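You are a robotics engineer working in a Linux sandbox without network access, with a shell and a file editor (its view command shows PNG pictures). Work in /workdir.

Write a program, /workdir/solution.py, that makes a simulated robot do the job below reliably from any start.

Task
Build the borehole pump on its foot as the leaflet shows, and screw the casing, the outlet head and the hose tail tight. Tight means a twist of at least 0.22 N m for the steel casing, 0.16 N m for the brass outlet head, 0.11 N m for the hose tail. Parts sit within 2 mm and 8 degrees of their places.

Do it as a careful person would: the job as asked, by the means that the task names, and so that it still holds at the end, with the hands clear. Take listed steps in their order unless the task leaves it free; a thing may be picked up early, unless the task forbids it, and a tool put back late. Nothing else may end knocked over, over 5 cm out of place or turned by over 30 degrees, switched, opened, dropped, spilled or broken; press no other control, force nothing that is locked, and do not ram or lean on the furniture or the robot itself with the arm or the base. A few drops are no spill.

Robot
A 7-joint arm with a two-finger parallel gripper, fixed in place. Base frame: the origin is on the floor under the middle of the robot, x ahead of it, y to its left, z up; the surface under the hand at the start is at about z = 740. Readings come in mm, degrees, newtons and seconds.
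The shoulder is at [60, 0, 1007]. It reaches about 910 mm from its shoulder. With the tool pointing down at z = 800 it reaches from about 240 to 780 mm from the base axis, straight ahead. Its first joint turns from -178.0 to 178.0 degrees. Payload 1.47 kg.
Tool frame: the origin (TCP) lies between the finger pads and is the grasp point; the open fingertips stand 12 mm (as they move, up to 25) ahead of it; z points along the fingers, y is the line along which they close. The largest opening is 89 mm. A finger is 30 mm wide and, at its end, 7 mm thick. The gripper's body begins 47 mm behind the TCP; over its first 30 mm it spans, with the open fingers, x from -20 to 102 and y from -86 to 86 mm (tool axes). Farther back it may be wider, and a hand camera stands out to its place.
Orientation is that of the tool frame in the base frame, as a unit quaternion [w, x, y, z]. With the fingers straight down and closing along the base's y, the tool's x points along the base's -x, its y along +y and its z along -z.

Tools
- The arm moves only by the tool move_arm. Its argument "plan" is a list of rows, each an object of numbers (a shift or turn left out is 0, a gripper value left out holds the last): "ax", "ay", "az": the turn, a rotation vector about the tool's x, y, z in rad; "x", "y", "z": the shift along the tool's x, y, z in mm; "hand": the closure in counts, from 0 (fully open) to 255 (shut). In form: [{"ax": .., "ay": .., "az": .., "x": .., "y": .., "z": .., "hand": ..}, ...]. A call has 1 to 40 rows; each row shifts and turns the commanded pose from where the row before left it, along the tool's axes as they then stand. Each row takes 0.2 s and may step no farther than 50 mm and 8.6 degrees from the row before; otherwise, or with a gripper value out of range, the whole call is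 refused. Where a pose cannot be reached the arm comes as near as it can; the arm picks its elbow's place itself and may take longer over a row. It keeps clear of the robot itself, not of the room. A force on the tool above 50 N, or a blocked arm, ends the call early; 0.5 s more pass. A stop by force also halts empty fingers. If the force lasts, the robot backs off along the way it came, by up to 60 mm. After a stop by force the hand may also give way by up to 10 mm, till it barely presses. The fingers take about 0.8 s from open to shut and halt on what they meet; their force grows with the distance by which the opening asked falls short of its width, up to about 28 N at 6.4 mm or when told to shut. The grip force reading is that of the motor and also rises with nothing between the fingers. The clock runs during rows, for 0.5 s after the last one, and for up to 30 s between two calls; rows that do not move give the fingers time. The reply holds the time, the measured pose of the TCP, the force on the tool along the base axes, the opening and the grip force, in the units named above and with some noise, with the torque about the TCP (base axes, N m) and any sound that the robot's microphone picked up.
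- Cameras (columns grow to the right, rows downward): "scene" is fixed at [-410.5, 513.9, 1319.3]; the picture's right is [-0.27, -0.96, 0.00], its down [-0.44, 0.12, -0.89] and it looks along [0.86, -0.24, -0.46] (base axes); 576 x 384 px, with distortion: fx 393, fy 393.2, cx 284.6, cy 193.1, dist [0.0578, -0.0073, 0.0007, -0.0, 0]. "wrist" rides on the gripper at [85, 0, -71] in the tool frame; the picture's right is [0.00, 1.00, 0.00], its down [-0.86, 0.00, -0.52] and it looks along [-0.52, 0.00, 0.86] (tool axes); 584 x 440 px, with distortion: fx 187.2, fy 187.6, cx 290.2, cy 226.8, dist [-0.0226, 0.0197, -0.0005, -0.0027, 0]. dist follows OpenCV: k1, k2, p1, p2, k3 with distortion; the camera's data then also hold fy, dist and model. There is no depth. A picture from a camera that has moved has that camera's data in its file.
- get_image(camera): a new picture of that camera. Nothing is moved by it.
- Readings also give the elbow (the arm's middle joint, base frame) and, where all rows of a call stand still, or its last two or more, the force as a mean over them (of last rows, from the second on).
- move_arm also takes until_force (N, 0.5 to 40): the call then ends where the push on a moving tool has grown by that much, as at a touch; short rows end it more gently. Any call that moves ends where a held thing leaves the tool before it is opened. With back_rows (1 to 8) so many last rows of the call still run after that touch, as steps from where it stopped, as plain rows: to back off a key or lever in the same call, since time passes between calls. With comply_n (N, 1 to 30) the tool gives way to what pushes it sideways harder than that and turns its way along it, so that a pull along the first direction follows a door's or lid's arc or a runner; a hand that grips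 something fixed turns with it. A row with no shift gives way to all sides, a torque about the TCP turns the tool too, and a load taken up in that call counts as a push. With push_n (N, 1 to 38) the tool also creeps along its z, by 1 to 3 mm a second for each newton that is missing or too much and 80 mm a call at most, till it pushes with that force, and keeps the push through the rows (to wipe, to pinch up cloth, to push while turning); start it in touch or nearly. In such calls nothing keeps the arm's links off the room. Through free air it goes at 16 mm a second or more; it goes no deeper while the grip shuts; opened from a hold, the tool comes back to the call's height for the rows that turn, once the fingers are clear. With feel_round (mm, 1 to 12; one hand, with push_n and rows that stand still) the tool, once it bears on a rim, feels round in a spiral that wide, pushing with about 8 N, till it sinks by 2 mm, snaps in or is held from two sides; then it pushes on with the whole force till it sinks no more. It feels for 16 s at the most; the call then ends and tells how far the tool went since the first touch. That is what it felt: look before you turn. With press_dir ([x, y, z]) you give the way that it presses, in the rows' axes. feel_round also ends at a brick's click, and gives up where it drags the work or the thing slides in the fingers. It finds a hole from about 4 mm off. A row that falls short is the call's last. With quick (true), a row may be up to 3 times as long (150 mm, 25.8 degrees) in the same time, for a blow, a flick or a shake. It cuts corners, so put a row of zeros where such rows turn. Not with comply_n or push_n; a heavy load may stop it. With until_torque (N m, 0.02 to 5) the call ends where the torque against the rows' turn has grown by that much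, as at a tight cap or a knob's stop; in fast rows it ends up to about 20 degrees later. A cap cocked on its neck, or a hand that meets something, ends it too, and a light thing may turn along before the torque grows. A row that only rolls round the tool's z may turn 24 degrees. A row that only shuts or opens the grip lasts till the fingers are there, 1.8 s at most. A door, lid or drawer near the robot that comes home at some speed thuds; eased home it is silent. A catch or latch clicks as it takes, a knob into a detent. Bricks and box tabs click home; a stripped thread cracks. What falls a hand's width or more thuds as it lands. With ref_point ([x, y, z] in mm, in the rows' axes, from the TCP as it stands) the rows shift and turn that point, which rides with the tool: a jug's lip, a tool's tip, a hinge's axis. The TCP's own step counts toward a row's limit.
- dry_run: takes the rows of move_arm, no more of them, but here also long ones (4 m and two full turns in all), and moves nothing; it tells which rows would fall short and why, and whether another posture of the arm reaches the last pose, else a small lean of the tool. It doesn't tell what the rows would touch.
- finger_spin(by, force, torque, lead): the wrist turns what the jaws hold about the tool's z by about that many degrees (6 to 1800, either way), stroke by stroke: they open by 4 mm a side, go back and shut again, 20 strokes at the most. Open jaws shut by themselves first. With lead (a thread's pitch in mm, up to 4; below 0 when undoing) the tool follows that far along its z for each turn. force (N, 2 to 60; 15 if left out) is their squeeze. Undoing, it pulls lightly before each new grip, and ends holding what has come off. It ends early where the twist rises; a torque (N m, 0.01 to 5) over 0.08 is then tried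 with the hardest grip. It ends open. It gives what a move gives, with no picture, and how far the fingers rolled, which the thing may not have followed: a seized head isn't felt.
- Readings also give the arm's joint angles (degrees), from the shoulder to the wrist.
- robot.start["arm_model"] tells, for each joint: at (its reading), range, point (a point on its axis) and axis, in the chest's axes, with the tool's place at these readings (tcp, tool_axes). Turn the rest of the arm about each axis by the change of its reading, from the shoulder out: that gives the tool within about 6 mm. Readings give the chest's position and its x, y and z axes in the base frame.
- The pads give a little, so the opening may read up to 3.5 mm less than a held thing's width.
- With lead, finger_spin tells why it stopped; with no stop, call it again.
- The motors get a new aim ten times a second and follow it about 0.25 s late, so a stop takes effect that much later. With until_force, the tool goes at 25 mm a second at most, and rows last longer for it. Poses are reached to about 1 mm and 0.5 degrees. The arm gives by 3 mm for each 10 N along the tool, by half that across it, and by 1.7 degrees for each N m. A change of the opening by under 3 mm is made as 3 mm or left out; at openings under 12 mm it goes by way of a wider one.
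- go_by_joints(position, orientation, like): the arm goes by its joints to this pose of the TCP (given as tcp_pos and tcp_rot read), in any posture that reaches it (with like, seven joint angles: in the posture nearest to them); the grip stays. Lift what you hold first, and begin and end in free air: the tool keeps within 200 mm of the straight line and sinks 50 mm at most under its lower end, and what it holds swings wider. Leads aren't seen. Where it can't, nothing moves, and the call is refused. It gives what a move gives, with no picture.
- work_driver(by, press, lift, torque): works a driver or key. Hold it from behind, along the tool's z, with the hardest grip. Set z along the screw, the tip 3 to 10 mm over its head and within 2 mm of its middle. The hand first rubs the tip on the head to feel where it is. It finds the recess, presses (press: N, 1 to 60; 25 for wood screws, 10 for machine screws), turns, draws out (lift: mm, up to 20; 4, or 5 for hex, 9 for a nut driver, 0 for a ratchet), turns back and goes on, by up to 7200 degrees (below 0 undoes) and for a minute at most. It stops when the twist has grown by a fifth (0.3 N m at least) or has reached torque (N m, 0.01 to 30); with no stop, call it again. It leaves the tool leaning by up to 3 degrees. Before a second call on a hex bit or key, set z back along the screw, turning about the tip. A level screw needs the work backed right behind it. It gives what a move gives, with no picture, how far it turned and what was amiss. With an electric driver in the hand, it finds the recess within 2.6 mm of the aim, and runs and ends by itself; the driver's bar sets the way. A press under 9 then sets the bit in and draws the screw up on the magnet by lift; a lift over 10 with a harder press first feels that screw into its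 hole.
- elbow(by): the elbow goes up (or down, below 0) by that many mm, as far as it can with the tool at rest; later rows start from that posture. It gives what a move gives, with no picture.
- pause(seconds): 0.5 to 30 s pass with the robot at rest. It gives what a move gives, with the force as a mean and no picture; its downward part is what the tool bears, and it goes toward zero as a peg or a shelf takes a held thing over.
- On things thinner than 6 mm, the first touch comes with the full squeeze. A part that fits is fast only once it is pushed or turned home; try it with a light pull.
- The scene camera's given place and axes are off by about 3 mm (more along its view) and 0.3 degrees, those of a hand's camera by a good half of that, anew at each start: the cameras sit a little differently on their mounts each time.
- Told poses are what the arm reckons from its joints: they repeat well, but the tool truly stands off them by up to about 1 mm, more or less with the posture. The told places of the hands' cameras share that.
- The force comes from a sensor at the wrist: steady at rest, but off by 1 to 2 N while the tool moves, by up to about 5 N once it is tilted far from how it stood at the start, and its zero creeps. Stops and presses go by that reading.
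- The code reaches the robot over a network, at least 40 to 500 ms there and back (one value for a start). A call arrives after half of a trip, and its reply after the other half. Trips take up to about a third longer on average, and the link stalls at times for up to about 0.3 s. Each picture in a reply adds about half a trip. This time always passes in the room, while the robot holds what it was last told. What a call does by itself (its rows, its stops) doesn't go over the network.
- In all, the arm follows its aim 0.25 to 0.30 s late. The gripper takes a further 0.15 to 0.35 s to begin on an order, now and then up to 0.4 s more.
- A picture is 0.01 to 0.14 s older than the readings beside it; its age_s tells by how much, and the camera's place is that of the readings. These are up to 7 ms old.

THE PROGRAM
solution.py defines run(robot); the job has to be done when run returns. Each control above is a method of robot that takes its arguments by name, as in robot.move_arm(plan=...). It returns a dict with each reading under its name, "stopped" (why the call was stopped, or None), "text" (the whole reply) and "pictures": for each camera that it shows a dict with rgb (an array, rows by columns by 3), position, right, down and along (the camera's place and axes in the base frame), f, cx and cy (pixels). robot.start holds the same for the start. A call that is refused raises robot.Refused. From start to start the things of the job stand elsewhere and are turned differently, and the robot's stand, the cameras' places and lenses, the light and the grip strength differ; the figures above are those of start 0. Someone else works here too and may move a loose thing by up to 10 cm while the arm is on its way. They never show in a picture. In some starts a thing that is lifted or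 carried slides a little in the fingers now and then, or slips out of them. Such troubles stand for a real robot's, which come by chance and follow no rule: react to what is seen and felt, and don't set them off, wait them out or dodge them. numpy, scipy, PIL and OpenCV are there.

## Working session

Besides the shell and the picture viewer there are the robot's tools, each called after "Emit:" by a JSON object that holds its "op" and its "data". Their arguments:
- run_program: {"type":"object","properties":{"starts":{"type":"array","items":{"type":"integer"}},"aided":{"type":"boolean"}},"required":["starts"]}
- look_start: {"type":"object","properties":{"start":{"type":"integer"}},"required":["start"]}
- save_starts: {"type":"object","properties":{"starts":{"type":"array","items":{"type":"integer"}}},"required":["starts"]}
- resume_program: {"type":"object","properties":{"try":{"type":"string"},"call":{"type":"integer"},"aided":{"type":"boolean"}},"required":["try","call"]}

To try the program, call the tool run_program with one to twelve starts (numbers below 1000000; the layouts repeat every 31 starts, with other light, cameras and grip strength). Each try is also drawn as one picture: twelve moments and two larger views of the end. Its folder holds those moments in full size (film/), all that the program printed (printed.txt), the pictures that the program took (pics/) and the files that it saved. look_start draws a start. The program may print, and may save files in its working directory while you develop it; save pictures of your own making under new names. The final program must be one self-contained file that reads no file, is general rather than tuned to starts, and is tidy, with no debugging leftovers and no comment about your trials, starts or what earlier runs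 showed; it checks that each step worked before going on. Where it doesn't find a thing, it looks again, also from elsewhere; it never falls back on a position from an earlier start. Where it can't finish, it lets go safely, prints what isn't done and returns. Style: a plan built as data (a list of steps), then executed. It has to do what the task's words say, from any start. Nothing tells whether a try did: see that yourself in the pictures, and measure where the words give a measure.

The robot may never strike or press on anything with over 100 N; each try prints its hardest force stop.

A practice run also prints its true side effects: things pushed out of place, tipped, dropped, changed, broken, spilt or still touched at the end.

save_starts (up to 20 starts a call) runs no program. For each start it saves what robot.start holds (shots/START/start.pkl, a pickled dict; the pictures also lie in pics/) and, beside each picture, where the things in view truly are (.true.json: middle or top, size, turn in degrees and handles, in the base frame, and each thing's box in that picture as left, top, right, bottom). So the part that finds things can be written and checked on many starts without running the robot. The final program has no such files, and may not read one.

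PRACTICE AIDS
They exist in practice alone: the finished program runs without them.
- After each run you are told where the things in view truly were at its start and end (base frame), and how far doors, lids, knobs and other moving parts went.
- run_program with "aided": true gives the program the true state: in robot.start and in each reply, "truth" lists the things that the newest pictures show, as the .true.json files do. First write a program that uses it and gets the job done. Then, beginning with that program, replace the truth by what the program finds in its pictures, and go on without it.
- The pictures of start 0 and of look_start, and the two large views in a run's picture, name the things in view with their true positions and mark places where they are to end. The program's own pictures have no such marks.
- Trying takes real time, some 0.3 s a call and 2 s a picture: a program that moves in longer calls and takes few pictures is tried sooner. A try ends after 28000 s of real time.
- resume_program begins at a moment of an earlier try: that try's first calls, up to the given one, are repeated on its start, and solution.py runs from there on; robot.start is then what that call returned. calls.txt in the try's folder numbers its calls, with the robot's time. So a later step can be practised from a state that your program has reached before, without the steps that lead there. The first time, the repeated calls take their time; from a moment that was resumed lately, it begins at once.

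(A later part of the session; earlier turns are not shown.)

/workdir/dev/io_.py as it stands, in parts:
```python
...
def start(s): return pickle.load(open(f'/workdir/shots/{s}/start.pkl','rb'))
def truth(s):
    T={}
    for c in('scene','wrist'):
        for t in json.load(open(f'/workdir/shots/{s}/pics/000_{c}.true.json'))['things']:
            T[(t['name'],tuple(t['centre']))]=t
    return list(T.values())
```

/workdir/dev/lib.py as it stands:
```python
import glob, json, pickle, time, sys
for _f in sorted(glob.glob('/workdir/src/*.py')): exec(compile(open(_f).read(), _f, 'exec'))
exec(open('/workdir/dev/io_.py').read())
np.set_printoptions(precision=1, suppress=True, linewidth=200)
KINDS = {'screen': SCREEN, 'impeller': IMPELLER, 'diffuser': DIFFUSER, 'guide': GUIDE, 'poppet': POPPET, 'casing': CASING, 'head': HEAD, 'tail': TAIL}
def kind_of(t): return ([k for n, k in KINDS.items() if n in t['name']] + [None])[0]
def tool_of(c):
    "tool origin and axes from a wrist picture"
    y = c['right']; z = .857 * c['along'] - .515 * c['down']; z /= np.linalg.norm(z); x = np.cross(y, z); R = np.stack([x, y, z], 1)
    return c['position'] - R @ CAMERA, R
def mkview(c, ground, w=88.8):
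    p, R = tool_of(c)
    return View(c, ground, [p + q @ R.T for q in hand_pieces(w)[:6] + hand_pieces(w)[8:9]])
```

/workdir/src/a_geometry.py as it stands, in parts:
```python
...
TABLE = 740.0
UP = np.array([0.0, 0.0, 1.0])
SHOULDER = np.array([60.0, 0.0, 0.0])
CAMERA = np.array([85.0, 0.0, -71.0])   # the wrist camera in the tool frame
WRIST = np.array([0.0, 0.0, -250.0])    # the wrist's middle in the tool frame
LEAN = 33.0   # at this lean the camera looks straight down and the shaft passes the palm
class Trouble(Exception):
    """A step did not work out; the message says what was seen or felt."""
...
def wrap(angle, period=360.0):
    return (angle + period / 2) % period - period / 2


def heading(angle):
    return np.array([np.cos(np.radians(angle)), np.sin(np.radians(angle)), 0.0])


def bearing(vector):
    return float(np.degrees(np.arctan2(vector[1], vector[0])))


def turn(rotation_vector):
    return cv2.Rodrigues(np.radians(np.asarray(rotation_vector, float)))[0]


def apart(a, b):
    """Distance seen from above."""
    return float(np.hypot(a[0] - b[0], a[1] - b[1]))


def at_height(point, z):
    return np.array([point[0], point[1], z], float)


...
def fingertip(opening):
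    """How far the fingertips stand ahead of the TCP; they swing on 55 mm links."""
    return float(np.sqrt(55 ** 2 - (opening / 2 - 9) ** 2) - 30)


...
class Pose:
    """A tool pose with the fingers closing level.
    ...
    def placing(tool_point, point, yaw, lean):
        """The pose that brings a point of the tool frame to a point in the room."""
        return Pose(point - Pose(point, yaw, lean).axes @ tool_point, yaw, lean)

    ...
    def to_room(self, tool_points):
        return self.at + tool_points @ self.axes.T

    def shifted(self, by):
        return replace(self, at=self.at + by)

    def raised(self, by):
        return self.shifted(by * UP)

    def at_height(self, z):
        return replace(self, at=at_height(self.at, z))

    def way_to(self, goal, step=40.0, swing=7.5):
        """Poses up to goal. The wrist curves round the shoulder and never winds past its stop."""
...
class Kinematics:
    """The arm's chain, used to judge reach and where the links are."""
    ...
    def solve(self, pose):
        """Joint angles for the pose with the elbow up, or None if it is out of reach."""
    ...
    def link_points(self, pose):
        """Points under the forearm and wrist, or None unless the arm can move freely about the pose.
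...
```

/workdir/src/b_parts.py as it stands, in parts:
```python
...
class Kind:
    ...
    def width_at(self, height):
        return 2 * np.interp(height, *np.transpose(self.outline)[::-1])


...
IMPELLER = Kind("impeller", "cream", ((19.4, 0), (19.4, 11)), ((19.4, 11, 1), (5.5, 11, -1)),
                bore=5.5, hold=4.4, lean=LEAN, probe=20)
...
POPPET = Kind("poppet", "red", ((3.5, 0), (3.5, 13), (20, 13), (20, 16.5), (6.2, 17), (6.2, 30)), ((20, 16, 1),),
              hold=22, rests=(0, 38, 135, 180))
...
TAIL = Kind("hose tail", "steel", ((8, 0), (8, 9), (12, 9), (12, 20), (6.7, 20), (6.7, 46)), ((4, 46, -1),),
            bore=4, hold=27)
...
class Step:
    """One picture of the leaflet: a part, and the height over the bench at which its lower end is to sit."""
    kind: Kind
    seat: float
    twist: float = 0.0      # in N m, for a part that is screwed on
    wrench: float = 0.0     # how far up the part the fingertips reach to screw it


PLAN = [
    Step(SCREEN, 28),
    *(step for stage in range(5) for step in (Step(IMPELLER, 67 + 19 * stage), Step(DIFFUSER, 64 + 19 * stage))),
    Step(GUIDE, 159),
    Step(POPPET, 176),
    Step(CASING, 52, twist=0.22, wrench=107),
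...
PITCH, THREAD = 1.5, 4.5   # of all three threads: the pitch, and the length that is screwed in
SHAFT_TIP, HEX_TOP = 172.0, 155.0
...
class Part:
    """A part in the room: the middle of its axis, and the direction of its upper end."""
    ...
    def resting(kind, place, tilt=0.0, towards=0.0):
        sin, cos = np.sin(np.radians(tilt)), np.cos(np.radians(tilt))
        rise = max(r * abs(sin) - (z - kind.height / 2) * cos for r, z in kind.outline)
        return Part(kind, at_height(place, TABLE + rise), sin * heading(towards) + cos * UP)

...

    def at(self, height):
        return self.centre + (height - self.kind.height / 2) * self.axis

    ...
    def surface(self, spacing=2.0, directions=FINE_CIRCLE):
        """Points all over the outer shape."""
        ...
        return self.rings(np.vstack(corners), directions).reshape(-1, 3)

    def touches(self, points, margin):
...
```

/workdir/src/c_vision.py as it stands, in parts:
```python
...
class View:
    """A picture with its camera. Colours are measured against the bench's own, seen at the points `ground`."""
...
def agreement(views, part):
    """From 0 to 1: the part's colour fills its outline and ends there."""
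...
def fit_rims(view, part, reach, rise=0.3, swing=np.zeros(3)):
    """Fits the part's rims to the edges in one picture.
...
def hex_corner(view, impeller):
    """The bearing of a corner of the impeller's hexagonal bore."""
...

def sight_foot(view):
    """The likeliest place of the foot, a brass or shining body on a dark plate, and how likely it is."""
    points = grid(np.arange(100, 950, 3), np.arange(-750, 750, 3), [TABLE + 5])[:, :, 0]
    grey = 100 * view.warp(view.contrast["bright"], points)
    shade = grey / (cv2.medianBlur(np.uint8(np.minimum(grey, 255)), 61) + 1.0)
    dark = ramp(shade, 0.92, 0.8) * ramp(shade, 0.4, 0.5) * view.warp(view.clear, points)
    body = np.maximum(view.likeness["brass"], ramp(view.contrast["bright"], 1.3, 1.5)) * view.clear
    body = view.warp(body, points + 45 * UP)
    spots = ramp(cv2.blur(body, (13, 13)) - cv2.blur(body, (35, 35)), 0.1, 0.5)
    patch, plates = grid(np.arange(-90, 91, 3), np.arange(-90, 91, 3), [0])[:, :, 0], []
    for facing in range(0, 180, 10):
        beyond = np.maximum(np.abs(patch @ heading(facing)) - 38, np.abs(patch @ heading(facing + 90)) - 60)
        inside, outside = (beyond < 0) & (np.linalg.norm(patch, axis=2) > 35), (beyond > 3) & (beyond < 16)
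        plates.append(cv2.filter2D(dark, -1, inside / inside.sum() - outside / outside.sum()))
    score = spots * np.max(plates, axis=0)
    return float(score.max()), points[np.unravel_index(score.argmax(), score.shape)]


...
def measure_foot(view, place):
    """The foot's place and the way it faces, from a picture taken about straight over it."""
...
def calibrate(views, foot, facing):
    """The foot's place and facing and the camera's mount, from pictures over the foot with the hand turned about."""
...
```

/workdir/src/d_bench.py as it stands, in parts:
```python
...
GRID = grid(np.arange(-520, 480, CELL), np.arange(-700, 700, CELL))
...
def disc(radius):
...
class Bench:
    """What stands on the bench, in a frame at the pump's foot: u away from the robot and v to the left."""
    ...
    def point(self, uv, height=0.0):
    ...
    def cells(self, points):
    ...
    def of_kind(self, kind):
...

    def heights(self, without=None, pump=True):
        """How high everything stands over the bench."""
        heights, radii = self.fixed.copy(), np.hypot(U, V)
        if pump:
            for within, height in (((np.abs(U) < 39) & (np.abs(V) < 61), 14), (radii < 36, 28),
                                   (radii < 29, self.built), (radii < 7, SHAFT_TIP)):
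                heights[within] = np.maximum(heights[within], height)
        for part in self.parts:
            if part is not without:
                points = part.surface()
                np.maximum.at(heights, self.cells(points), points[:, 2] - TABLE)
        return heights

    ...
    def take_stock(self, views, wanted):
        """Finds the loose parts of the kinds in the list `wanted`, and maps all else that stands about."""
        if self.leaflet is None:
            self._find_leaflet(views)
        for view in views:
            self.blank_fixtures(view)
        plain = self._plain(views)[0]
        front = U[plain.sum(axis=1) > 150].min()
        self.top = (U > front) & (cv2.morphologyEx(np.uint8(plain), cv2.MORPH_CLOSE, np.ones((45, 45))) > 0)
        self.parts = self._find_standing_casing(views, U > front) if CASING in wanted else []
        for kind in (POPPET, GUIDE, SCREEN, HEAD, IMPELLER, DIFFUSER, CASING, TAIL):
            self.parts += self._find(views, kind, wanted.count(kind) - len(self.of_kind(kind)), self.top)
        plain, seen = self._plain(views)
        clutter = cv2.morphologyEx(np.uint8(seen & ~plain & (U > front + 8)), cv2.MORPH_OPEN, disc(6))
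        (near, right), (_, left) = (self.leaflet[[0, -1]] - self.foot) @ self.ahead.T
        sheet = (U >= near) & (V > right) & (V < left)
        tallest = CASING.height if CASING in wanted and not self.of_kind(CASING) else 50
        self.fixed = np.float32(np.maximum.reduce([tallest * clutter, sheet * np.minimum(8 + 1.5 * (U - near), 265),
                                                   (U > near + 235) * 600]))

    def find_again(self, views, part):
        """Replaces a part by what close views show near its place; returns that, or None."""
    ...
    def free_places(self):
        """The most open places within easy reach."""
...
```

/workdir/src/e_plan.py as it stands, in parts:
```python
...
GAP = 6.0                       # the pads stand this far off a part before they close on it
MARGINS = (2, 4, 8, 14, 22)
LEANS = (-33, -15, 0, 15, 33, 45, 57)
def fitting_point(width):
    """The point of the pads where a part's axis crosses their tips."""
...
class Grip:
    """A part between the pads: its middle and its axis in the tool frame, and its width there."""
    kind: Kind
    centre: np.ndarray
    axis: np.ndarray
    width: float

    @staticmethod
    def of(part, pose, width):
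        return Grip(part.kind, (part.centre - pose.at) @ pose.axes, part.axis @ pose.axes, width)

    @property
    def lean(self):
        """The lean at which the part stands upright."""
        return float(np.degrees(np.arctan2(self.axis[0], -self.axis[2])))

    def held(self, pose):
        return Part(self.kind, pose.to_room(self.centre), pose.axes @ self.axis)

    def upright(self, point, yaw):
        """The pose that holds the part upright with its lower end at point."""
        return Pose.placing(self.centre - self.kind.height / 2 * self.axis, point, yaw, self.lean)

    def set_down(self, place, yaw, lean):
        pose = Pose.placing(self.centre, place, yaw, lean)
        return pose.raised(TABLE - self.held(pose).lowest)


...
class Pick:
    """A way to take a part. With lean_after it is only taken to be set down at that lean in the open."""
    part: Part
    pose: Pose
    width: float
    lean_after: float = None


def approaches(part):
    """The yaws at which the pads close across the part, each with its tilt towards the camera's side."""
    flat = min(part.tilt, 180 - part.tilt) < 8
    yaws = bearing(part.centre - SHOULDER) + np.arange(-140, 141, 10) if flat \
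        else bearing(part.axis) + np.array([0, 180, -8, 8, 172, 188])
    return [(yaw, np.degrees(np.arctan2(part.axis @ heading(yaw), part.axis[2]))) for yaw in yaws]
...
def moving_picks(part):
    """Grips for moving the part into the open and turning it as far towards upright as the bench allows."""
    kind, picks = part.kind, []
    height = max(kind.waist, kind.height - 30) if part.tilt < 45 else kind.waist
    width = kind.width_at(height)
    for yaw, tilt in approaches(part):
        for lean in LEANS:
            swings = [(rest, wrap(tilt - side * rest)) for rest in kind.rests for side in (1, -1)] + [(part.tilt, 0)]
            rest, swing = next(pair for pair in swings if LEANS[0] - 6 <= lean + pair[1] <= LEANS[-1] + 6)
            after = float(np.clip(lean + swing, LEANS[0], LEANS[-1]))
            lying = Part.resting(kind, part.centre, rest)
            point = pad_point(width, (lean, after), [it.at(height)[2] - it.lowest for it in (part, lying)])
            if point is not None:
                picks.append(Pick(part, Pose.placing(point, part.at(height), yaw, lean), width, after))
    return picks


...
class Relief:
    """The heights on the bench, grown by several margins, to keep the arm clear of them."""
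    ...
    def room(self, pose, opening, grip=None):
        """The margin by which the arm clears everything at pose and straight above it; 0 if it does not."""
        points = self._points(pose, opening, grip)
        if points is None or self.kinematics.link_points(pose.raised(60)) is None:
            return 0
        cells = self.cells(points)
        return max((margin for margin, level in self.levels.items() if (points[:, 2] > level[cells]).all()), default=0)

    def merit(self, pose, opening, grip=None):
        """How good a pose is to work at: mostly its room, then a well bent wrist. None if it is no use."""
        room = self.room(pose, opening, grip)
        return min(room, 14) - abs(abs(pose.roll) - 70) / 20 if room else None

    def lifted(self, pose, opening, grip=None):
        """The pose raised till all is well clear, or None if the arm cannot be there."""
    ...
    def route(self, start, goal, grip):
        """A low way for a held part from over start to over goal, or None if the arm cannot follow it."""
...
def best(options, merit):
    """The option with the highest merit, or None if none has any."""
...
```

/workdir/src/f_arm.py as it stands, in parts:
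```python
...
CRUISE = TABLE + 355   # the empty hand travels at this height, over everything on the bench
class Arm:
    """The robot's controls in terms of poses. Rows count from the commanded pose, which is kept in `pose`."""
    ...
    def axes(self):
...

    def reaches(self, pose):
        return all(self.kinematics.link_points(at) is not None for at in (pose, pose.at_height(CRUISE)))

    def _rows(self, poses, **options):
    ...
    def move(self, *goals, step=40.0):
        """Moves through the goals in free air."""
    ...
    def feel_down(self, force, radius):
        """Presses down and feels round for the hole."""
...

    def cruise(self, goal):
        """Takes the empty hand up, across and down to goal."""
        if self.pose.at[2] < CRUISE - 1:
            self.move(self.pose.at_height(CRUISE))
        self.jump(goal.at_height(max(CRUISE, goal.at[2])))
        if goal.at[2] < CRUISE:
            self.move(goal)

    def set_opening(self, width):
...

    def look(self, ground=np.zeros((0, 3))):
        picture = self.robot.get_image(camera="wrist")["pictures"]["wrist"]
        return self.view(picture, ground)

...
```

View /workdir/tmp/a.png

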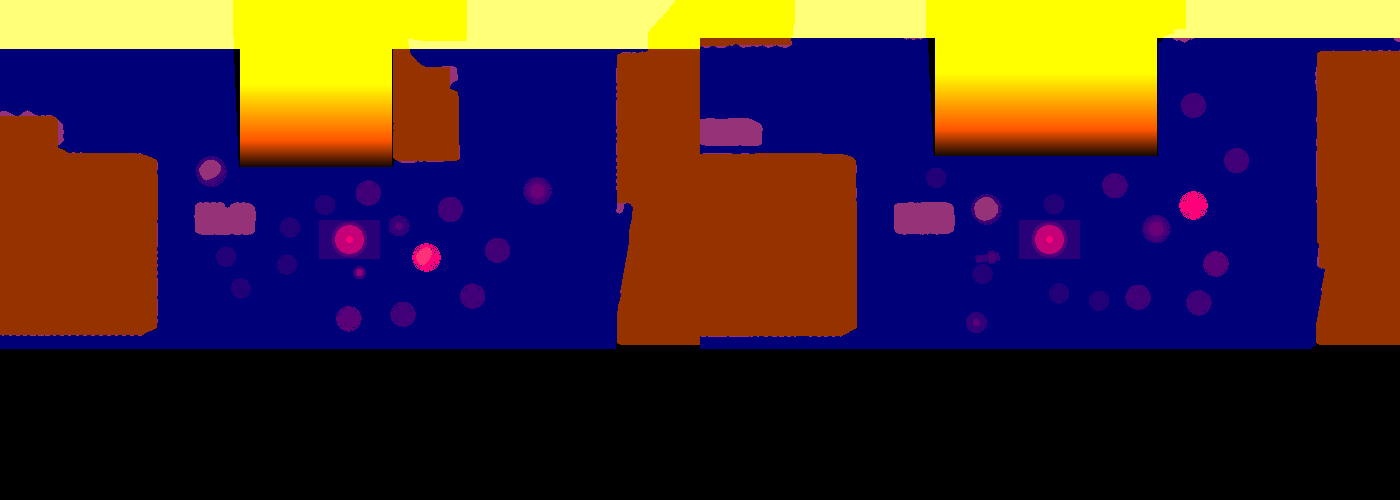

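```bash
cd /workdir && sed -n '/^def run/,$p' runs/009_start1/solution.py | head -70; grep -n "screen" runs/009_start1/printed.txt | head; sed -n '/^def run/,$p' runs/014_start1/solution.py | head -30
```

```text
def run(robot):
    a = Arm(robot)
    imps = [t for t in T1 if 'impeller' in t['name']]; difs = [t for t in T1 if 'diffuser' in t['name']]
    uniq = lambda L: list({tuple(t['centre']): t for t in L}.values())
    imps, difs = uniq(imps), uniq(difs)
    seq = [(near('screen', AX), 60, -7, 14, 768)]
    for i in range(5): seq += [(imps[i], 39, -10, 4.5, 800), (difs[i], 49, -9, 9, 800)]
    seq += [(near('guide', AX), 49, -7, 16, 880)]
    for t, w, gx, h, seat in seq:
        p = at_height(t['centre'], TABLE); az = bearing(p - SHOULDER); yaw = az + (0 if apart(p, SHOULDER) > 400 else 70 * np.sign(p[1]))
        if t['name'].endswith('guide') or p[0] > 600: yaw = az
        if 'impeller' in t['name']: yaw += wrap(t['yaw'] - 90 - yaw, 60)
        G = np.array([gx, 0, fingertip(w)]); P = Pose.placing(G, p + h * UP, yaw, LEAN)
        a.opening(w + 18); a.jump(P.at_height(1000)); a.move(P.raised(20)); a.move(P, until_force=8); a.opening(0); a.rep(t['name'])
        a.move(P.at_height(1000))
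        Q = Pose.placing(G, at_height(AX, 917 + h), 0, LEAN)
        a.jump(Q.at_height(1000)); a.move(Q); a.look(); a.rep(' over')
        a.move(Q.at_height(Q.at[2] - 917 + seat - 5), until_force=5); a.rep(' down bottom %.1f' % (917 + a.reading['tcp_pos'][2] - Q.at[2]))
        a.opening(w + 14); a.move(Q.at_height(1000)); a.look()
        print('  ', [(u['name'][:9], u['foot_top_z'], u['yaw'], u['tilt']) for u in a.truth if apart(u['centre'], AX) < 15][-3:])
1:blue intake screen 10.0 [609.  -20.1 775.3] err [-0.5 -0.3  0. ]  F [0.2, 0.1, 0.3] [0.0, 0.04, 0.01] o 59.2 28.0
def run(robot):
    a = Arm(robot)
    def st():
        a.look(); return [(u['centre'], u['yaw']) for u in a.truth if apart(u['centre'], AX) < 15][-1:]
    a.opening(0); a.rep('grip')
    for i in range(22):
        robot.move_arm(plan=[dict(az=np.radians(1 if i < 10 else 3))]); r = robot.pause(seconds=0.5); a.reading = r; a.sync()
        print('%.1f' % a.pose.yaw, r['wrist_torque'][2], st() if i % 3 == 0 else '', r['text'][r['text'].find('mean'):][:0], r.get('sound', ''))
```

```bash
cd /workdir && cat dev/mont.py; python dev/mont.py tmp/a.png 0 0 584 440 0.62 4 $(ls runs/022_start46/pics/*wrist.png | tail -8)
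```

```text
import sys,cv2,numpy as np
# usage: mont.py out x0 y0 x1 y1 scale cols files...
out=sys.argv[1]; x0,y0,x1,y1=map(int,sys.argv[2:6]); s=float(sys.argv[6]); n=int(sys.argv[7])
T=[]
for f in sys.argv[8:]:
    im=cv2.resize(cv2.imread(f)[y0:y1,x0:x1],None,fx=s,fy=s,interpolation=cv2.INTER_CUBIC if s>1 else cv2.INTER_AREA); cv2.putText(im,f.split('/')[-1][:3],(2,12),0,.45,(0,255,255)); T.append(im)
T+=[T[0]*0]*(-len(T)%n)
cv2.imwrite(out,np.vstack([np.hstack(T[i:i+n]) for i in range(0,len(T),n)]))
```

View /workdir/tmp/a.png

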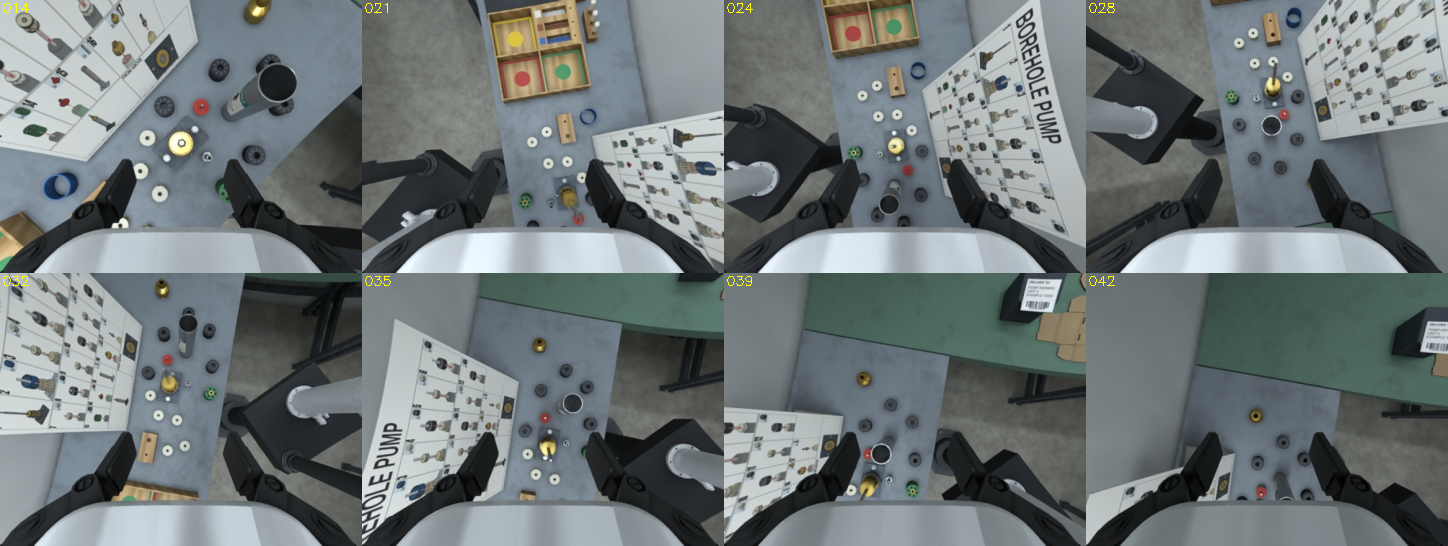

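```bash
cd /workdir && head -12 runs/009_start1/printed.txt | cut -c1-200
```

```text
blue intake screen 10.0 [609.  -20.1 775.3] err [-0.5 -0.3  0. ]  F [0.2, 0.1, 0.3] [0.0, 0.04, 0.01] o 59.2 28.0
 over 14.4 [513.8  40.2 951.8] err [-0.4 -0.1 -0.5]  F [0.2, 0.1, 0.4] [-0.01, 0.06, 0.0] o 59.2 28.0
 down bottom 768.1 21.6 [514.8  40.3 803.4] err [ 0.6 -0.   0. ] stopped in row 4: the force on the tool changed by as much as was aske F [-0.8, -0.1, 0.9] [0.0, -0.02, 0.0] o 59.2 27.7
   [('blue inta', [768.0, 790.0], -177.0, 0)]
cream impeller 34.0 [627.7 163.9 770.5] err [-0.7 -0.1  0.4]  F [-0.1, 0.4, 0.4] [-0.06, 0.02, -0.02] o 38.5 27.4
 over 38.8 [515.1  40.3 947.3] err [0.1 0.  0.2]  F [-0.1, 0.4, 0.0] [-0.04, -0.01, -0.02] o 38.5 27.6
 down bottom 896.1 40.9 [514.7  40.4 926.2] err [-0.3  0.1  0. ] stopped in row 1: the force on the tool changed by as much as was aske F [0.0, 0.4, -0.1] [-0.05, 0.0, -0.04] o 38.5 27.5
   [('blue inta', [768.0, 790.0], -177.0, 0), ('cream imp', [807.0, 818.0], 30.0, 0)]
black diffuser 52.6 [356.1 -64.5 773. ] err [-0.3 -0.3  0. ]  F [0.1, 0.5, 0.6] [-0.02, 0.03, -0.01] o 48.8 28.3
 over 58.1 [514.7  40.  950. ] err [-0.1 -0.3  0. ]  F [0.0, 0.6, 0.1] [-0.06, 0.03, -0.04] o 48.8 27.6
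 down bottom 804.0 63.9 [515.6  40.  837. ] err [ 0.8 -0.3  0. ] stopped in row 4: the force on the tool changed by as much as was aske F [-0.4, 0.3, 0.1] [-0.04, -0.03, -0.02] o 48.8 27.6
   [('blue inta', [768.0, 790.0], -177.0, 0), ('cream imp', [807.0, 818.0], 30.0, 0), ('black dif', [804.0, 826.0], -39.0, 0)]
```

```bash
cd /workdir
python - <<'EOF'
import re
p='src/f_arm.py'; s=open(p).read()
s=s.replace('''    def reaches(self, pose):
        return all(self.kinematics.link_points(at) is not None for at in (pose, pose.at_height(CRUISE)))
''','''    def within_reach(self, pose):
        """The pose drawn in or pushed out as far as the arm needs."""
        outward = heading(bearing(pose.to_room(WRIST) - SHOULDER))
        poses = (pose.shifted(by * outward) for by in sorted(range(-300, 200, 15), key=abs))
        return next((pose for pose in poses if self.kinematics.link_points(pose) is not None), pose)

    def overhead(self, pose):
        return self.within_reach(pose.at_height(max(CRUISE, pose.at[2])))
''')
s=s.replace('''        if self.pose.at[2] < CRUISE - 1:
            self.move(self.pose.at_height(CRUISE))
        self.jump(goal.at_height(max(CRUISE, goal.at[2])))
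        if goal.at[2] < CRUISE:
            self.move(goal)
''','''        if self.pose.at[2] < CRUISE - 1:
            self.move(self.pose.at_height(min(self.pose.at[2] + HOVER, CRUISE)), self.overhead(self.pose))
        self.jump(self.overhead(goal))
        if goal.at[2] < CRUISE:
            self.move(goal)
''')
s=s.replace('''    def look(self, ground''','''    def spin(self, angle, torque):
        """Turns the part between the pads along its thread. Tells whether the torque was reached."""
        self.reading = self.robot.finger_spin(by=angle, force=20, torque=torque, lead=PITCH * np.sign(angle))
        self.pose = self.measured
        return "rose to the torque" in (self.reading["stopped"] or "")

    def meets_twist(self, torque):
        """Rolls the hand on by a few degrees. Tells whether the torque was reached."""
        self.reading = self.robot.move_arm(plan=[{"az": np.radians(0.4)}] * 15, until_torque=torque)
        self.pose = self.measured
        return "torque" in (self.reading["stopped"] or "")

    def look(self, ground''')
open(p,'w').write(s)

p='src/e_plan.py'; s=open(p).read()
s=s.replace('''MARGINS = (2,''','''HOVER = 60.0                    # the hand comes straight down on its work from at least this high
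MARGINS = (2,''').replace("pose.raised(60)","pose.raised(HOVER)")
s=s.replace("if LEANS[0] - 6 <= lean + pair[1] <= LEANS[-1] + 6)","if LEANS[0] - 8 <= lean + pair[1] <= LEANS[-1] + 8)")
open(p,'w').write(s)

p='src/d_bench.py'; s=open(p).read()
s=s.replace('''        clutter = cv2.morphologyEx(np.uint8(seen & ~plain & (U > front + 8)), cv2.MORPH_OPEN, disc(6))
''','''        for part in self.parts:
            plain[self.cells(part.surface(1))] = True
        clutter = cv2.morphologyEx(np.uint8(seen & ~plain & (U > front + 8)), cv2.MORPH_OPEN, disc(6))
''')
s=s.replace('''    def heights(self''','''    def burdens(self, part):
        """The other parts that lie on this one or lean on it."""
        return [other for other in self.parts if other is not part and not other.stands
                and part.touches(other.surface(), 2) and other.centre[2] > part.centre[2] - 3]

    def heights(self''')
open(p,'w').write(s)

p='src/b_parts.py'; s=open(p).read()
s=s.replace('''    def at(self, height):''','''    @property
    def stands(self):
        return self.tilt < 8 and self.lowest < TABLE + 2

    def at(self, height):''')
s=s.replace('''    wrench: float = 0.0     # how far up the part the fingertips reach to screw it

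''','''    wrench: float = 0.0     # how far up the part the fingertips reach to screw it

    @property
    def landing(self):
        """Where its lower end comes to rest before it is screwed on."""
        return self.seat + (THREAD if self.twist else 0)

''')
open(p,'w').write(s)
EOF
cat > src/g_job.py <<'EOF'


# ---------------------------------------------------------------- the job

# where the camera goes to survey the bench, as (u, v, which way its side of the hand points)
SURVEY = ((-60, 200, 1), (30, 0, 1), (-60, -200, 1), (-60, 110, -1), (40, -100, -1), (-80, -260, -1), (60, -380, -1))
ROLL = 50.0      # the hand works this far to either side of the arm's plane, where the wrist is well bent
PLAY = 1.8       # a part that is felt within this of its height is in its place
ATTEMPTS = 6


class Job:
    def __init__(self, robot):
        self.arm = Arm(robot)
        self.todo = list(PLAN)
        self.bench = None
        self.grip = None   # the part in the hand

    def relief(self, **options):
        return Relief(self.bench, self.arm.kinematics, **options)

    # ------------------------------------------------------------ looking

    def look_down(self, place, height, yaw):
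        """A picture from that height over place, or from as near there as the arm may go."""
        pose = self.arm.within_reach(Pose.placing(CAMERA, at_height(place, TABLE + height), yaw, LEAN))
        if pose.at[2] < CRUISE and self.bench:
            pose = self.relief().lifted(pose, 89) or self.arm.overhead(pose)
        self.arm.cruise(pose)
        return self.arm.look(self.bench.ground) if self.bench else self.arm.look()

    def sightings(self):
        """Likely places of the foot: from the first pictures, then from views across the whole reach."""
        pictures = self.arm.robot.start["pictures"]
        first = [sight_foot(self.arm.view(pictures["wrist"])), sight_foot(View(pictures["scene"]))]
        yield from sorted(first, key=lambda sighting: -sighting[0])
        for direction in (10, 45, -25, 80, -60):
            yield sight_foot(self.look_down(SHOULDER + 520 * heading(direction), 500, direction))

    def find_foot(self):
        for likelihood, place in self.sightings():
            if likelihood < 0.3:
                continue
            try:
                outward = bearing(place - SHOULDER)
                view = self.look_down(place, 400, outward + ROLL)
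                foot, facing = measure_foot(view, sight_foot(view)[1])
                views = [self.look_down(foot, 300, outward + roll) for roll in (ROLL, -ROLL)]
                foot, facing, self.arm.mount = calibrate(views, foot, facing)
                self.bench = Bench(foot, facing)
                return
            except Trouble as trouble:
                print(f"Looking on for the foot: {trouble}")
        raise Trouble("the pump's foot was not found")

    def survey(self):
        """Finds all the parts that are still to be fitted, and looks closer at those that are hard to make out."""
        self.clear_away(89)
        views = [self.look_down(self.bench.point((u, v)), 460, self.bench.facing + 80 * side) for u, v, side in SURVEY]
        self.bench.take_stock(views, [step.kind for step in self.todo])
        for part in list(self.bench.parts):
            if part.kind in (POPPET, TAIL) or not part.stands:
                self.examine(part)

    def examine(self, part):
        """Finds a part anew in close views from three sides."""
        self.clear_away(89)
        outward = bearing(part.centre - SHOULDER)
        views = [self.look_down(part.centre - 130 * heading(outward + side), 210, outward + roll)
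                 for side, roll in ((80, 80), (0, ROLL), (-80, -80))]
        return self.bench.find_again(views, part)

    def look_in_hand(self):
        """Measures how the part sits between the pads."""
        view, pose = self.arm.look(self.bench.ground), self.arm.measured
        part, share = fit_rims(view, self.grip.held(pose), reach=5, rise=2, swing=2 * pose.axes[:, 1])
        grip = Grip.of(part, pose, self.grip.width)
        if share < 0.35 or abs(grip.lean - self.grip.lean) > 10:
            raise Trouble(f"the {part.kind.name} does not sit as it should in the hand")
        self.grip = grip
        return view, part

    # ------------------------------------------------------------ handling

    def clear_away(self, opening):
        """Takes the empty hand up and sets its opening there."""
        self.arm.rise()
        self.arm.set_opening(opening)

    def choose(self, kind):
        """A pick for fitting a part of this kind, or else one that makes that possible."""
        bench, wanted = self.bench, self.bench.of_kind(kind)
        if not wanted:
            raise Trouble(f"no {kind.name} is in sight")
        free = [part for part in wanted if not bench.burdens(part)]
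        burdens = [other for part in wanted for other in bench.burdens(part)]
        others = sorted((part for part in bench.parts if part.kind is not kind),
                        key=lambda part: min(apart(part.centre, it.centre) for it in wanted) - part.kind.height)
        for parts, picks in ((free, fitting_picks), (free, moving_picks), (burdens, moving_picks),
                             *(([part], moving_picks) for part in others[:3])):
            reliefs = {part: self.relief(without=part) for part in parts}
            pick = best([pick for part in parts for pick in picks(part)], lambda pick: pick.merit(reliefs[pick.part]))
            if pick:
                return pick
        raise Trouble(f"the hand cannot get at the {kind.name}")

    def take(self, pick):
        """Takes a part after a last look at it. Returns False if it is not as it was thought to be."""
        self.clear_away(pick.width + 2 * GAP)
        self.arm.cruise(pick.pose.raised(HOVER))
        part = confirm(self.arm.look(self.bench.ground), pick.part)
        if part is None:
            if self.examine(pick.part) is None:
                self.survey()
            return False
        self.close_on(part, pick.pose.shifted(part.centre - pick.part.centre), pick.width)
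        self.bench.parts.remove(pick.part)
        return True

    def close_on(self, part, pose, width):
        self.arm.move(pose.at_height(self.arm.pose.at[2]))
        if self.arm.lower(pose, force=6) > 1.5:
            raise Trouble(f"the fingers met something on their way down to the {part.kind.name}")
        self.arm.set_opening(0)
        if not -5 < self.arm.opening - width < 3:
            self.arm.set_opening(max(width, self.arm.opening) + 2 * GAP)
            raise Trouble(f"the fingers did not close on the {part.kind.name}")
        self.grip = Grip.of(part, self.arm.pose, width)

    def carry(self, goal):
        """Takes the part in the hand to goal, low over the bench wherever the arm can do that."""
        arm, relief = self.arm, self.relief()
        way = relief.route(arm.pose, goal, self.grip)
        if way is None:
            way = relief.route(arm.overhead(arm.pose), arm.overhead(goal), self.grip)
            if way is None:
                raise Trouble(f"there is no way for the {self.grip.kind.name}")
            way = [arm.pose.raised(HOVER), *way, goal.raised(HOVER)]
        arm.move(*way, goal)

    def release(self):
        self.arm.set_opening(self.grip.width + 2 * GAP)
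        self.grip = None

    def set_aside(self, lean):
        """Sets the part in the hand down in the open at that lean, and sees how it has come to rest."""
        arm, grip, relief = self.arm, self.grip, self.relief()
        poses = [grip.set_down(place, bearing(place - SHOULDER) + roll, lean)
                 for place in self.bench.free_places() for roll in range(-100, 101, 25)]
        pose = best(poses, lambda pose: relief.merit(pose, grip.width + 2 * GAP, grip, side=arm.pose.roll))
        if pose is None:
            raise Trouble(f"there is no room to set the {grip.kind.name} down")
        self.carry(pose.raised(20))
        arm.lower(pose.raised(-3), force=3)
        part = grip.held(arm.pose)
        self.release()
        self.bench.parts.append(part)
        self.examine(part)

    def fetch(self, kind):
        """Ends with a part of this kind in the hand, held for fitting."""
        for _ in range(8):
            pick = self.choose(kind)
            if self.take(pick):
                if pick.lean_after is None:
                    return
                self.set_aside(pick.lean_after)
        raise Trouble(f"the {kind.name} could not be made ready")

    # ------------------------------------------------------------ at the pump

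    def best_yaw(self, pose_at, opening, yaws=None):
        """The yaw at which the hand works best at the pump; pose_at gives the pose for a yaw."""
        relief = self.relief(pump=False)
        yaws = bearing(self.bench.foot - SHOULDER) + np.arange(-120, 121, 10) if yaws is None else yaws
        yaw = best(yaws, lambda yaw: relief.merit(pose_at(yaw), opening, side=self.arm.pose.roll))
        if yaw is None:
            raise Trouble("the hand has no room at the pump")
        return yaw

    def insert(self, step):
        """Lowers the part in the hand onto the pump and lets go of it."""
        arm, bench, opening = self.arm, self.bench, self.grip.width + 2 * GAP
        entry = max(SHAFT_TIP, bench.built) + 8 - step.landing

        def landed(yaw):
            return self.grip.upright(bench.foot + step.landing * UP, yaw)

        yaw = self.best_yaw(landed, opening)
        self.carry(landed(yaw).shifted(entry * UP - 70 * heading(yaw)))
        view, part = self.look_in_hand()
        if step.kind is IMPELLER:
            yaw += wrap(bench.facing - hex_corner(view, part), 60)
            yaw = self.best_yaw(landed, opening, yaw + np.array([0, -60, 60]))
        arm.move(landed(yaw).raised(entry))
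        short = arm.lower(landed(yaw).raised(-3), force=10) - 3
        for twist in (4, -4, 8, -8):
            if short < PLAY:
                break
            if step.kind is IMPELLER and step.landing + short < HEX_TOP + 4:
                arm.move(landed(yaw + twist).raised(short + 2))
            else:
                arm.feel_down(force=10, radius=4)
            short = arm.lower(arm.pose.at_height(landed(yaw).at[2] - 3), force=10) - 3
        if short > 2 * PLAY:
            arm.move(arm.pose.raised(entry - short))
            raise Trouble(f"the {step.kind.name} stops {short:.0f} mm over its place")
        self.release()
        self.check(step.kind, step.landing)

    def gauge(self, kind, seat, above):
        """How much too high a part with that seat stands, as felt on its top from `above` mm up; -6 if it is not there."""
        arm = self.arm

        def touching(yaw):
            corner = np.array([-15, 0, fingertip(kind.probe)])
            return Pose.placing(corner, self.bench.foot + (seat + kind.height) * UP, yaw, kind.lean)

        pose = touching(arm.pose.yaw)
        if apart(pose.at, arm.pose.at) < 10 and abs(pose.lean - arm.pose.lean) < 10:
            arm.move(arm.pose.at_height(pose.at[2] + above), pose.raised(above))
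        else:
            pose = touching(self.best_yaw(touching, kind.probe))
            arm.cruise(pose.raised(above))
        arm.set_opening(kind.probe)
        excess = arm.lower(pose.raised(-6), force=5) - 6
        arm.move(arm.pose.raised(8))
        return excess

    def check(self, kind, seat):
        excess = self.gauge(kind, seat, above=12)
        if abs(excess) > PLAY:
            raise Trouble(f"the top of the {kind.name} is felt {excess:+.1f} mm from its place")

    def set_wrench(self, step, height):
        """Puts the open fingers straight down round a threaded part whose lower end is at that height."""
        width = step.kind.width_at(step.wrench)

        def round_it(yaw):
            return Pose.placing(fingertip(width) * UP, self.bench.foot + (height + step.wrench) * UP, yaw, 0)

        pose = round_it(bearing(self.bench.foot - SHOULDER))
        self.clear_away(width + 2 * GAP)
        self.arm.cruise(pose.raised(step.kind.height - step.wrench + 10))
        if self.arm.lower(pose, force=6) > 1.5:
            raise Trouble(f"the fingers do not pass round the {step.kind.name}")
        return width

    def screw(self, step, height):
        """Screws a part down from that height, and checks its twist and where it ends."""
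        arm = self.arm
        width = self.set_wrench(step, height)
        tight = arm.spin(360 * (height - step.seat + 1) / PITCH, 1.36 * step.twist)
        if tight:
            arm.set_opening(0)
            tight = arm.meets_twist(1.15 * step.twist)
        arm.set_opening(width + 2 * GAP)
        if not tight:
            raise Trouble(f"the {step.kind.name} has not become tight")
        self.check(step.kind, step.seat)

    def take_off(self, step, height):
        """Takes a part that is stuck with its lower end at that height off the pump and sets it aside."""
        kind, width = step.kind, step.kind.width_at(step.kind.hold)
        part = Part(kind, self.bench.foot + (height + kind.height / 2) * UP, UP)

        def holding(yaw):
            return Pose.placing(fitting_point(width), part.at(kind.hold), yaw, kind.lean)

        pose = holding(self.best_yaw(holding, width + 2 * GAP))
        self.clear_away(width + 2 * GAP)
        self.arm.cruise(pose.raised(HOVER))
        self.close_on(part, pose, width)
        self.arm.move(pose.raised(max(SHAFT_TIP, self.bench.built, height) + 10 - height), step=10)
        self.set_aside(kind.lean)

    def recover(self, step):
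        """Empties the hand and finds out where the part is. Returns its height if it sits on the pump."""
        self.let_go()
        self.clear_away(step.kind.probe)
        excess = self.gauge(step.kind, step.landing, above=max(SHAFT_TIP, self.bench.built) + 12 - step.landing)
        if excess > PLAY:
            self.take_off(step, step.landing + excess)
        elif step.landing + excess > step.seat - 1.2:
            return step.landing + excess
        else:
            self.survey()
        return None

    def let_go(self):
        """Sets down what the hand still holds."""
        if self.grip and self.arm.opening > self.grip.width / 3:
            self.set_aside(float(np.clip(self.grip.lean, LEANS[0], LEANS[-1])))
        self.grip = None

    def fit(self, step):
        """Does one step of the plan, and starts it over after a mishap."""
        for attempt in range(ATTEMPTS):
            try:
                height = self.recover(step) if attempt else None
                if height is None:
                    self.fetch(step.kind)
                    self.insert(step)
                if step.twist:
                    self.screw(step, height or step.landing)
                self.bench.built = max(self.bench.built, step.seat + step.kind.height)
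                return
            except Trouble as trouble:
                print(f"Trouble with the {step.kind.name}: {trouble}")
        raise Trouble(f"the {step.kind.name} could not be fitted")


def run(robot):
    job = Job(robot)
    try:
        job.find_foot()
        job.survey()
        while job.todo:
            job.fit(job.todo[0])
            job.todo.pop(0)
        print("The pump is built, and its three threads are tight.")
    except (Trouble, robot.Refused) as trouble:
        print(f"Stopped: {trouble}. Not fitted: {', '.join(step.kind.name for step in job.todo)}.")
    try:
        job.let_go()
        job.clear_away(89)
    except (Trouble, robot.Refused) as trouble:
        print(f"The hand could not be cleared: {trouble}")
EOF
python - <<'EOF'
p='/workdir/src/f_arm.py'; s=open(p).read()
s=s.replace('''    def cruise(self, goal):
        """Takes the empty hand up, across and down to goal."""
        if self.pose.at[2] < CRUISE - 1:
            self.move(self.pose.at_height(min(self.pose.at[2] + HOVER, CRUISE)), self.overhead(self.pose))
''','''    def rise(self):
        if self.pose.at[2] < CRUISE - 1:
            self.move(self.pose.at_height(min(self.pose.at[2] + HOVER, CRUISE)), self.overhead(self.pose))

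    def cruise(self, goal):
        """Takes the empty hand up, across and down to goal."""
        self.rise()
''')
open(p,'w').write(s)
p='/workdir/src/e_plan.py'; s=open(p).read()
s=s.replace('''    lean_after: float = None

''','''    lean_after: float = None
    gain: float = 0.0    # how much the grip is worth apart from the room round it

    def merit(self, relief):
        merit = relief.merit(self.pose, self.width + 2 * GAP)
        return merit if merit is None else merit + self.gain

''')
s=s.replace('''picks.append(Pick(part, Pose.placing(point, part.at(height), yaw, lean), width, after))''',
'''gain = (part.tilt - rest) / 4 - abs(lean - 15) / 20
                picks.append(Pick(part, Pose.placing(point, part.at(height), yaw, lean), width, after, gain))''')
s=s.replace('''    def merit(self, pose, opening, grip=None):
        """How good a pose is to work at: mostly its room, then a well bent wrist. None if it is no use."""
        room = self.room(pose, opening, grip)
        return min(room, 14) - abs(abs(pose.roll) - 70) / 20 if room else None
''','''    def merit(self, pose, opening, grip=None, side=0.0):
        """How good a pose is to work at, or None: mostly its room, then a wrist well bent to the given side."""
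        room = self.room(pose, opening, grip)
        return min(room, 14) - abs(abs(pose.roll) - 70) / 20 - 5 * (side * pose.roll < 0) if room else None
''')
open(p,'w').write(s)
p='/workdir/src/c_vision.py'; s=open(p).read()
s=s.replace('''


def sight_foot(view):''','''

def confirm(view, part):
    """The part as a last look shows it, or None if it is not there."""
    if part.tilt < 8:
        part, share = fit_rims(view, part, reach=6)
        return part if share > 0.4 else None
    return part if agreement([view], part) > 0.25 else None


def sight_foot(view):''')
open(p,'w').write(s)
EOF
cat > tmp/mock.py <<'EOF'
# kinematic dry test of the planning on all layouts (truth in place of vision)
exec(open('dev/lib.py').read())
B=json.load(open('dev/bench.json'))
class FakeArm(Arm):
    def __init__(s,st):
        s.reading=dict(st); s.kinematics=Kinematics(st); s.pose=Arm.measured.fget(s); s.job=None; s.log=[]; s.bad=0
    measured=property(lambda s:s.pose)
    def _rows(s,poses,**o):
        for p in poses:
            if s.kinematics.link_points(p) is None:
                s.bad+=1
                if s.kinematics.solve(p) is None: s.log.append('UNREACH')
        s.pose=poses[-1]; s.reading['stopped']=None
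    def lower(s,goal,force): s._rows(s.pose.way_to(goal,10)); return 0
    def jump(s,g):
        if s.kinematics.solve(g) is None: s.log.append('JUMP')
        s.pose=g
    def set_opening(s,w): s.reading['opening']=w
class FakeJob(Job):
    def __init__(s,n):
        s.arm=FakeArm(start(n)); s.todo=list(PLAN); s.grip=None; b=s.bench=Bench(B[str(n)][0],B[str(n)][1])
        for t in truth(n):
            k=kind_of(t)
            if k and not any(apart(p.centre,t['centre'])<3 and p.kind is k for p in b.parts):
                b.parts.append(Part(k,np.array(t['centre'],float),turn(t['tilt']*heading(t['yaw']))@UP))
        b.top=(U>-215)&(V>-520)&(V<370); near=160
        b.fixed=np.float32(np.maximum.reduce([50*((V>375)&(U>-200)),50*((abs(U-40)<32)&(abs(V-245)<60)),((U>=near)&(abs(V-20)<200))*np.minimum(8+1.5*(U-near),265),(U>near+235)*600]))
        for p in b.parts: b.fixed[np.linalg.norm(b.point(GRID)-at_height(p.centre,TABLE),axis=2)<p.kind.radius+12]=0
    def take(s,pick):
        s.clear_away(pick.width+12); s.arm.cruise(pick.pose.raised(HOVER)); s.arm.lower(pick.pose,5)
        r=s.relief(without=pick.part).room(pick.pose,pick.width+12)
        if pick.lean_after is not None or r<8 or abs(pick.pose.roll)<30: s.arm.log.append('%s room %d roll %.0f lean %.0f>%s'%(pick.part.kind.name,r,pick.pose.roll,pick.pose.lean,pick.lean_after))
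        s.grip=Grip.of(pick.part,pick.pose,pick.width); s.bench.parts.remove(pick.part); return True
    def examine(s,part):
        s.bench.parts.remove(part); rest=min(part.kind.rests,key=lambda r:abs(r-part.tilt)); s.bench.parts.append(Part.resting(part.kind,part.centre,rest,bearing(part.axis)))
    def carry(s,goal):
        if s.relief().route(s.arm.pose,goal,s.grip) is None: s.arm.log.append('high '+s.grip.kind.name)
        Job.carry(s,goal)
    def insert(s,step):
        b=s.bench; entry=max(SHAFT_TIP,b.built)+8-step.landing; L=lambda y:s.grip.upright(b.foot+step.landing*UP,y)
        y=s.best_yaw(L,s.grip.width+12); s.carry(L(y).shifted(entry*UP-70*heading(y)))
        if step.kind is IMPELLER: y=s.best_yaw(L,s.grip.width+12,y+np.random.uniform(-30,30)+np.array([0,-60,60]))
        s.arm.move(L(y).raised(entry),L(y)); s.release(); s.gauge(step.kind,step.landing,12)
    def screw(s,step,h): s.set_wrench(step,h); s.gauge(step.kind,step.seat,12)
ATTEMPTS=1
for n in (map(int,sys.argv[1:]) if sys.argv[1:] else range(31)):
    j=FakeJob(n); t=time.time(); n0=len(j.bench.parts)
    for st in PLAN:
        if not j.bench.of_kind(st.kind): continue
        bad=j.arm.bad
        try: j.fit(st)
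        except Trouble as e: j.grip=None; j.arm.log.append('FAIL '+st.kind.name)
        if j.arm.bad>bad: j.arm.log.append('uneasy %s %d'%(st.kind.name,j.arm.bad-bad))
    print(n,n0,'%.0fs'%(time.time()-t),'; '.join(dict.fromkeys(j.arm.log)),flush=True)
EOF
(python tmp/mock.py $(seq 0 2 30) > tmp/m0.txt 2>&1 & python tmp/mock.py $(seq 1 2 29) > tmp/m1.txt 2>&1; wait; cat tmp/m0.txt tmp/m1.txt | cut -c1-420)
```

```text
0 16 13s 
Traceback (most recent call last):
  File "/workdir/tmp/mock.py", line 51, in <module>
    try: j.fit(st)
         ~~~~~^^^^
  File "/workdir/src/g_job.py", line 302, in fit
    self.fetch(step.kind)
    ~~~~~~~~~~^^^^^^^^^^^
  File "/workdir/src/g_job.py", line 167, in fetch
    self.set_aside(pick.lean_after)
    ~~~~~~~~~~~~~~^^^^^^^^^^^^^^^^^
  File "/workdir/src/g_job.py", line 148, in set_aside
    poses = [grip.set_down(place, bearing(place - SHOULDER) + roll, lean)
                                          ~~~~~~^~~~~~~~~~
ValueError: setting an array element with a sequence. The requested array has an inhomogeneous shape after 1 dimensions. The detected shape was (2,) + inhomogeneous part.
Traceback (most recent call last):
  File "/workdir/tmp/mock.py", line 51, in <module>
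    try: j.fit(st)
         ~~~~~^^^^
  File "/workdir/src/g_job.py", line 302, in fit
    self.fetch(step.kind)
    ~~~~~~~~~~^^^^^^^^^^^
  File "/workdir/src/g_job.py", line 167, in fetch
    self.set_aside(pick.lean_after)
    ~~~~~~~~~~~~~~^^^^^^^^^^^^^^^^^
  File "/workdir/src/g_job.py", line 148, in set_aside
    poses = [grip.set_down(place, bearing(place - SHOULDER) + roll, lean)
                                          ~~~~~~^~~~~~~~~~
ValueError: setting an array element with a sequence. The requested array has an inhomogeneous shape after 1 dimensions. The detected shape was (2,) + inhomogeneous part.
```

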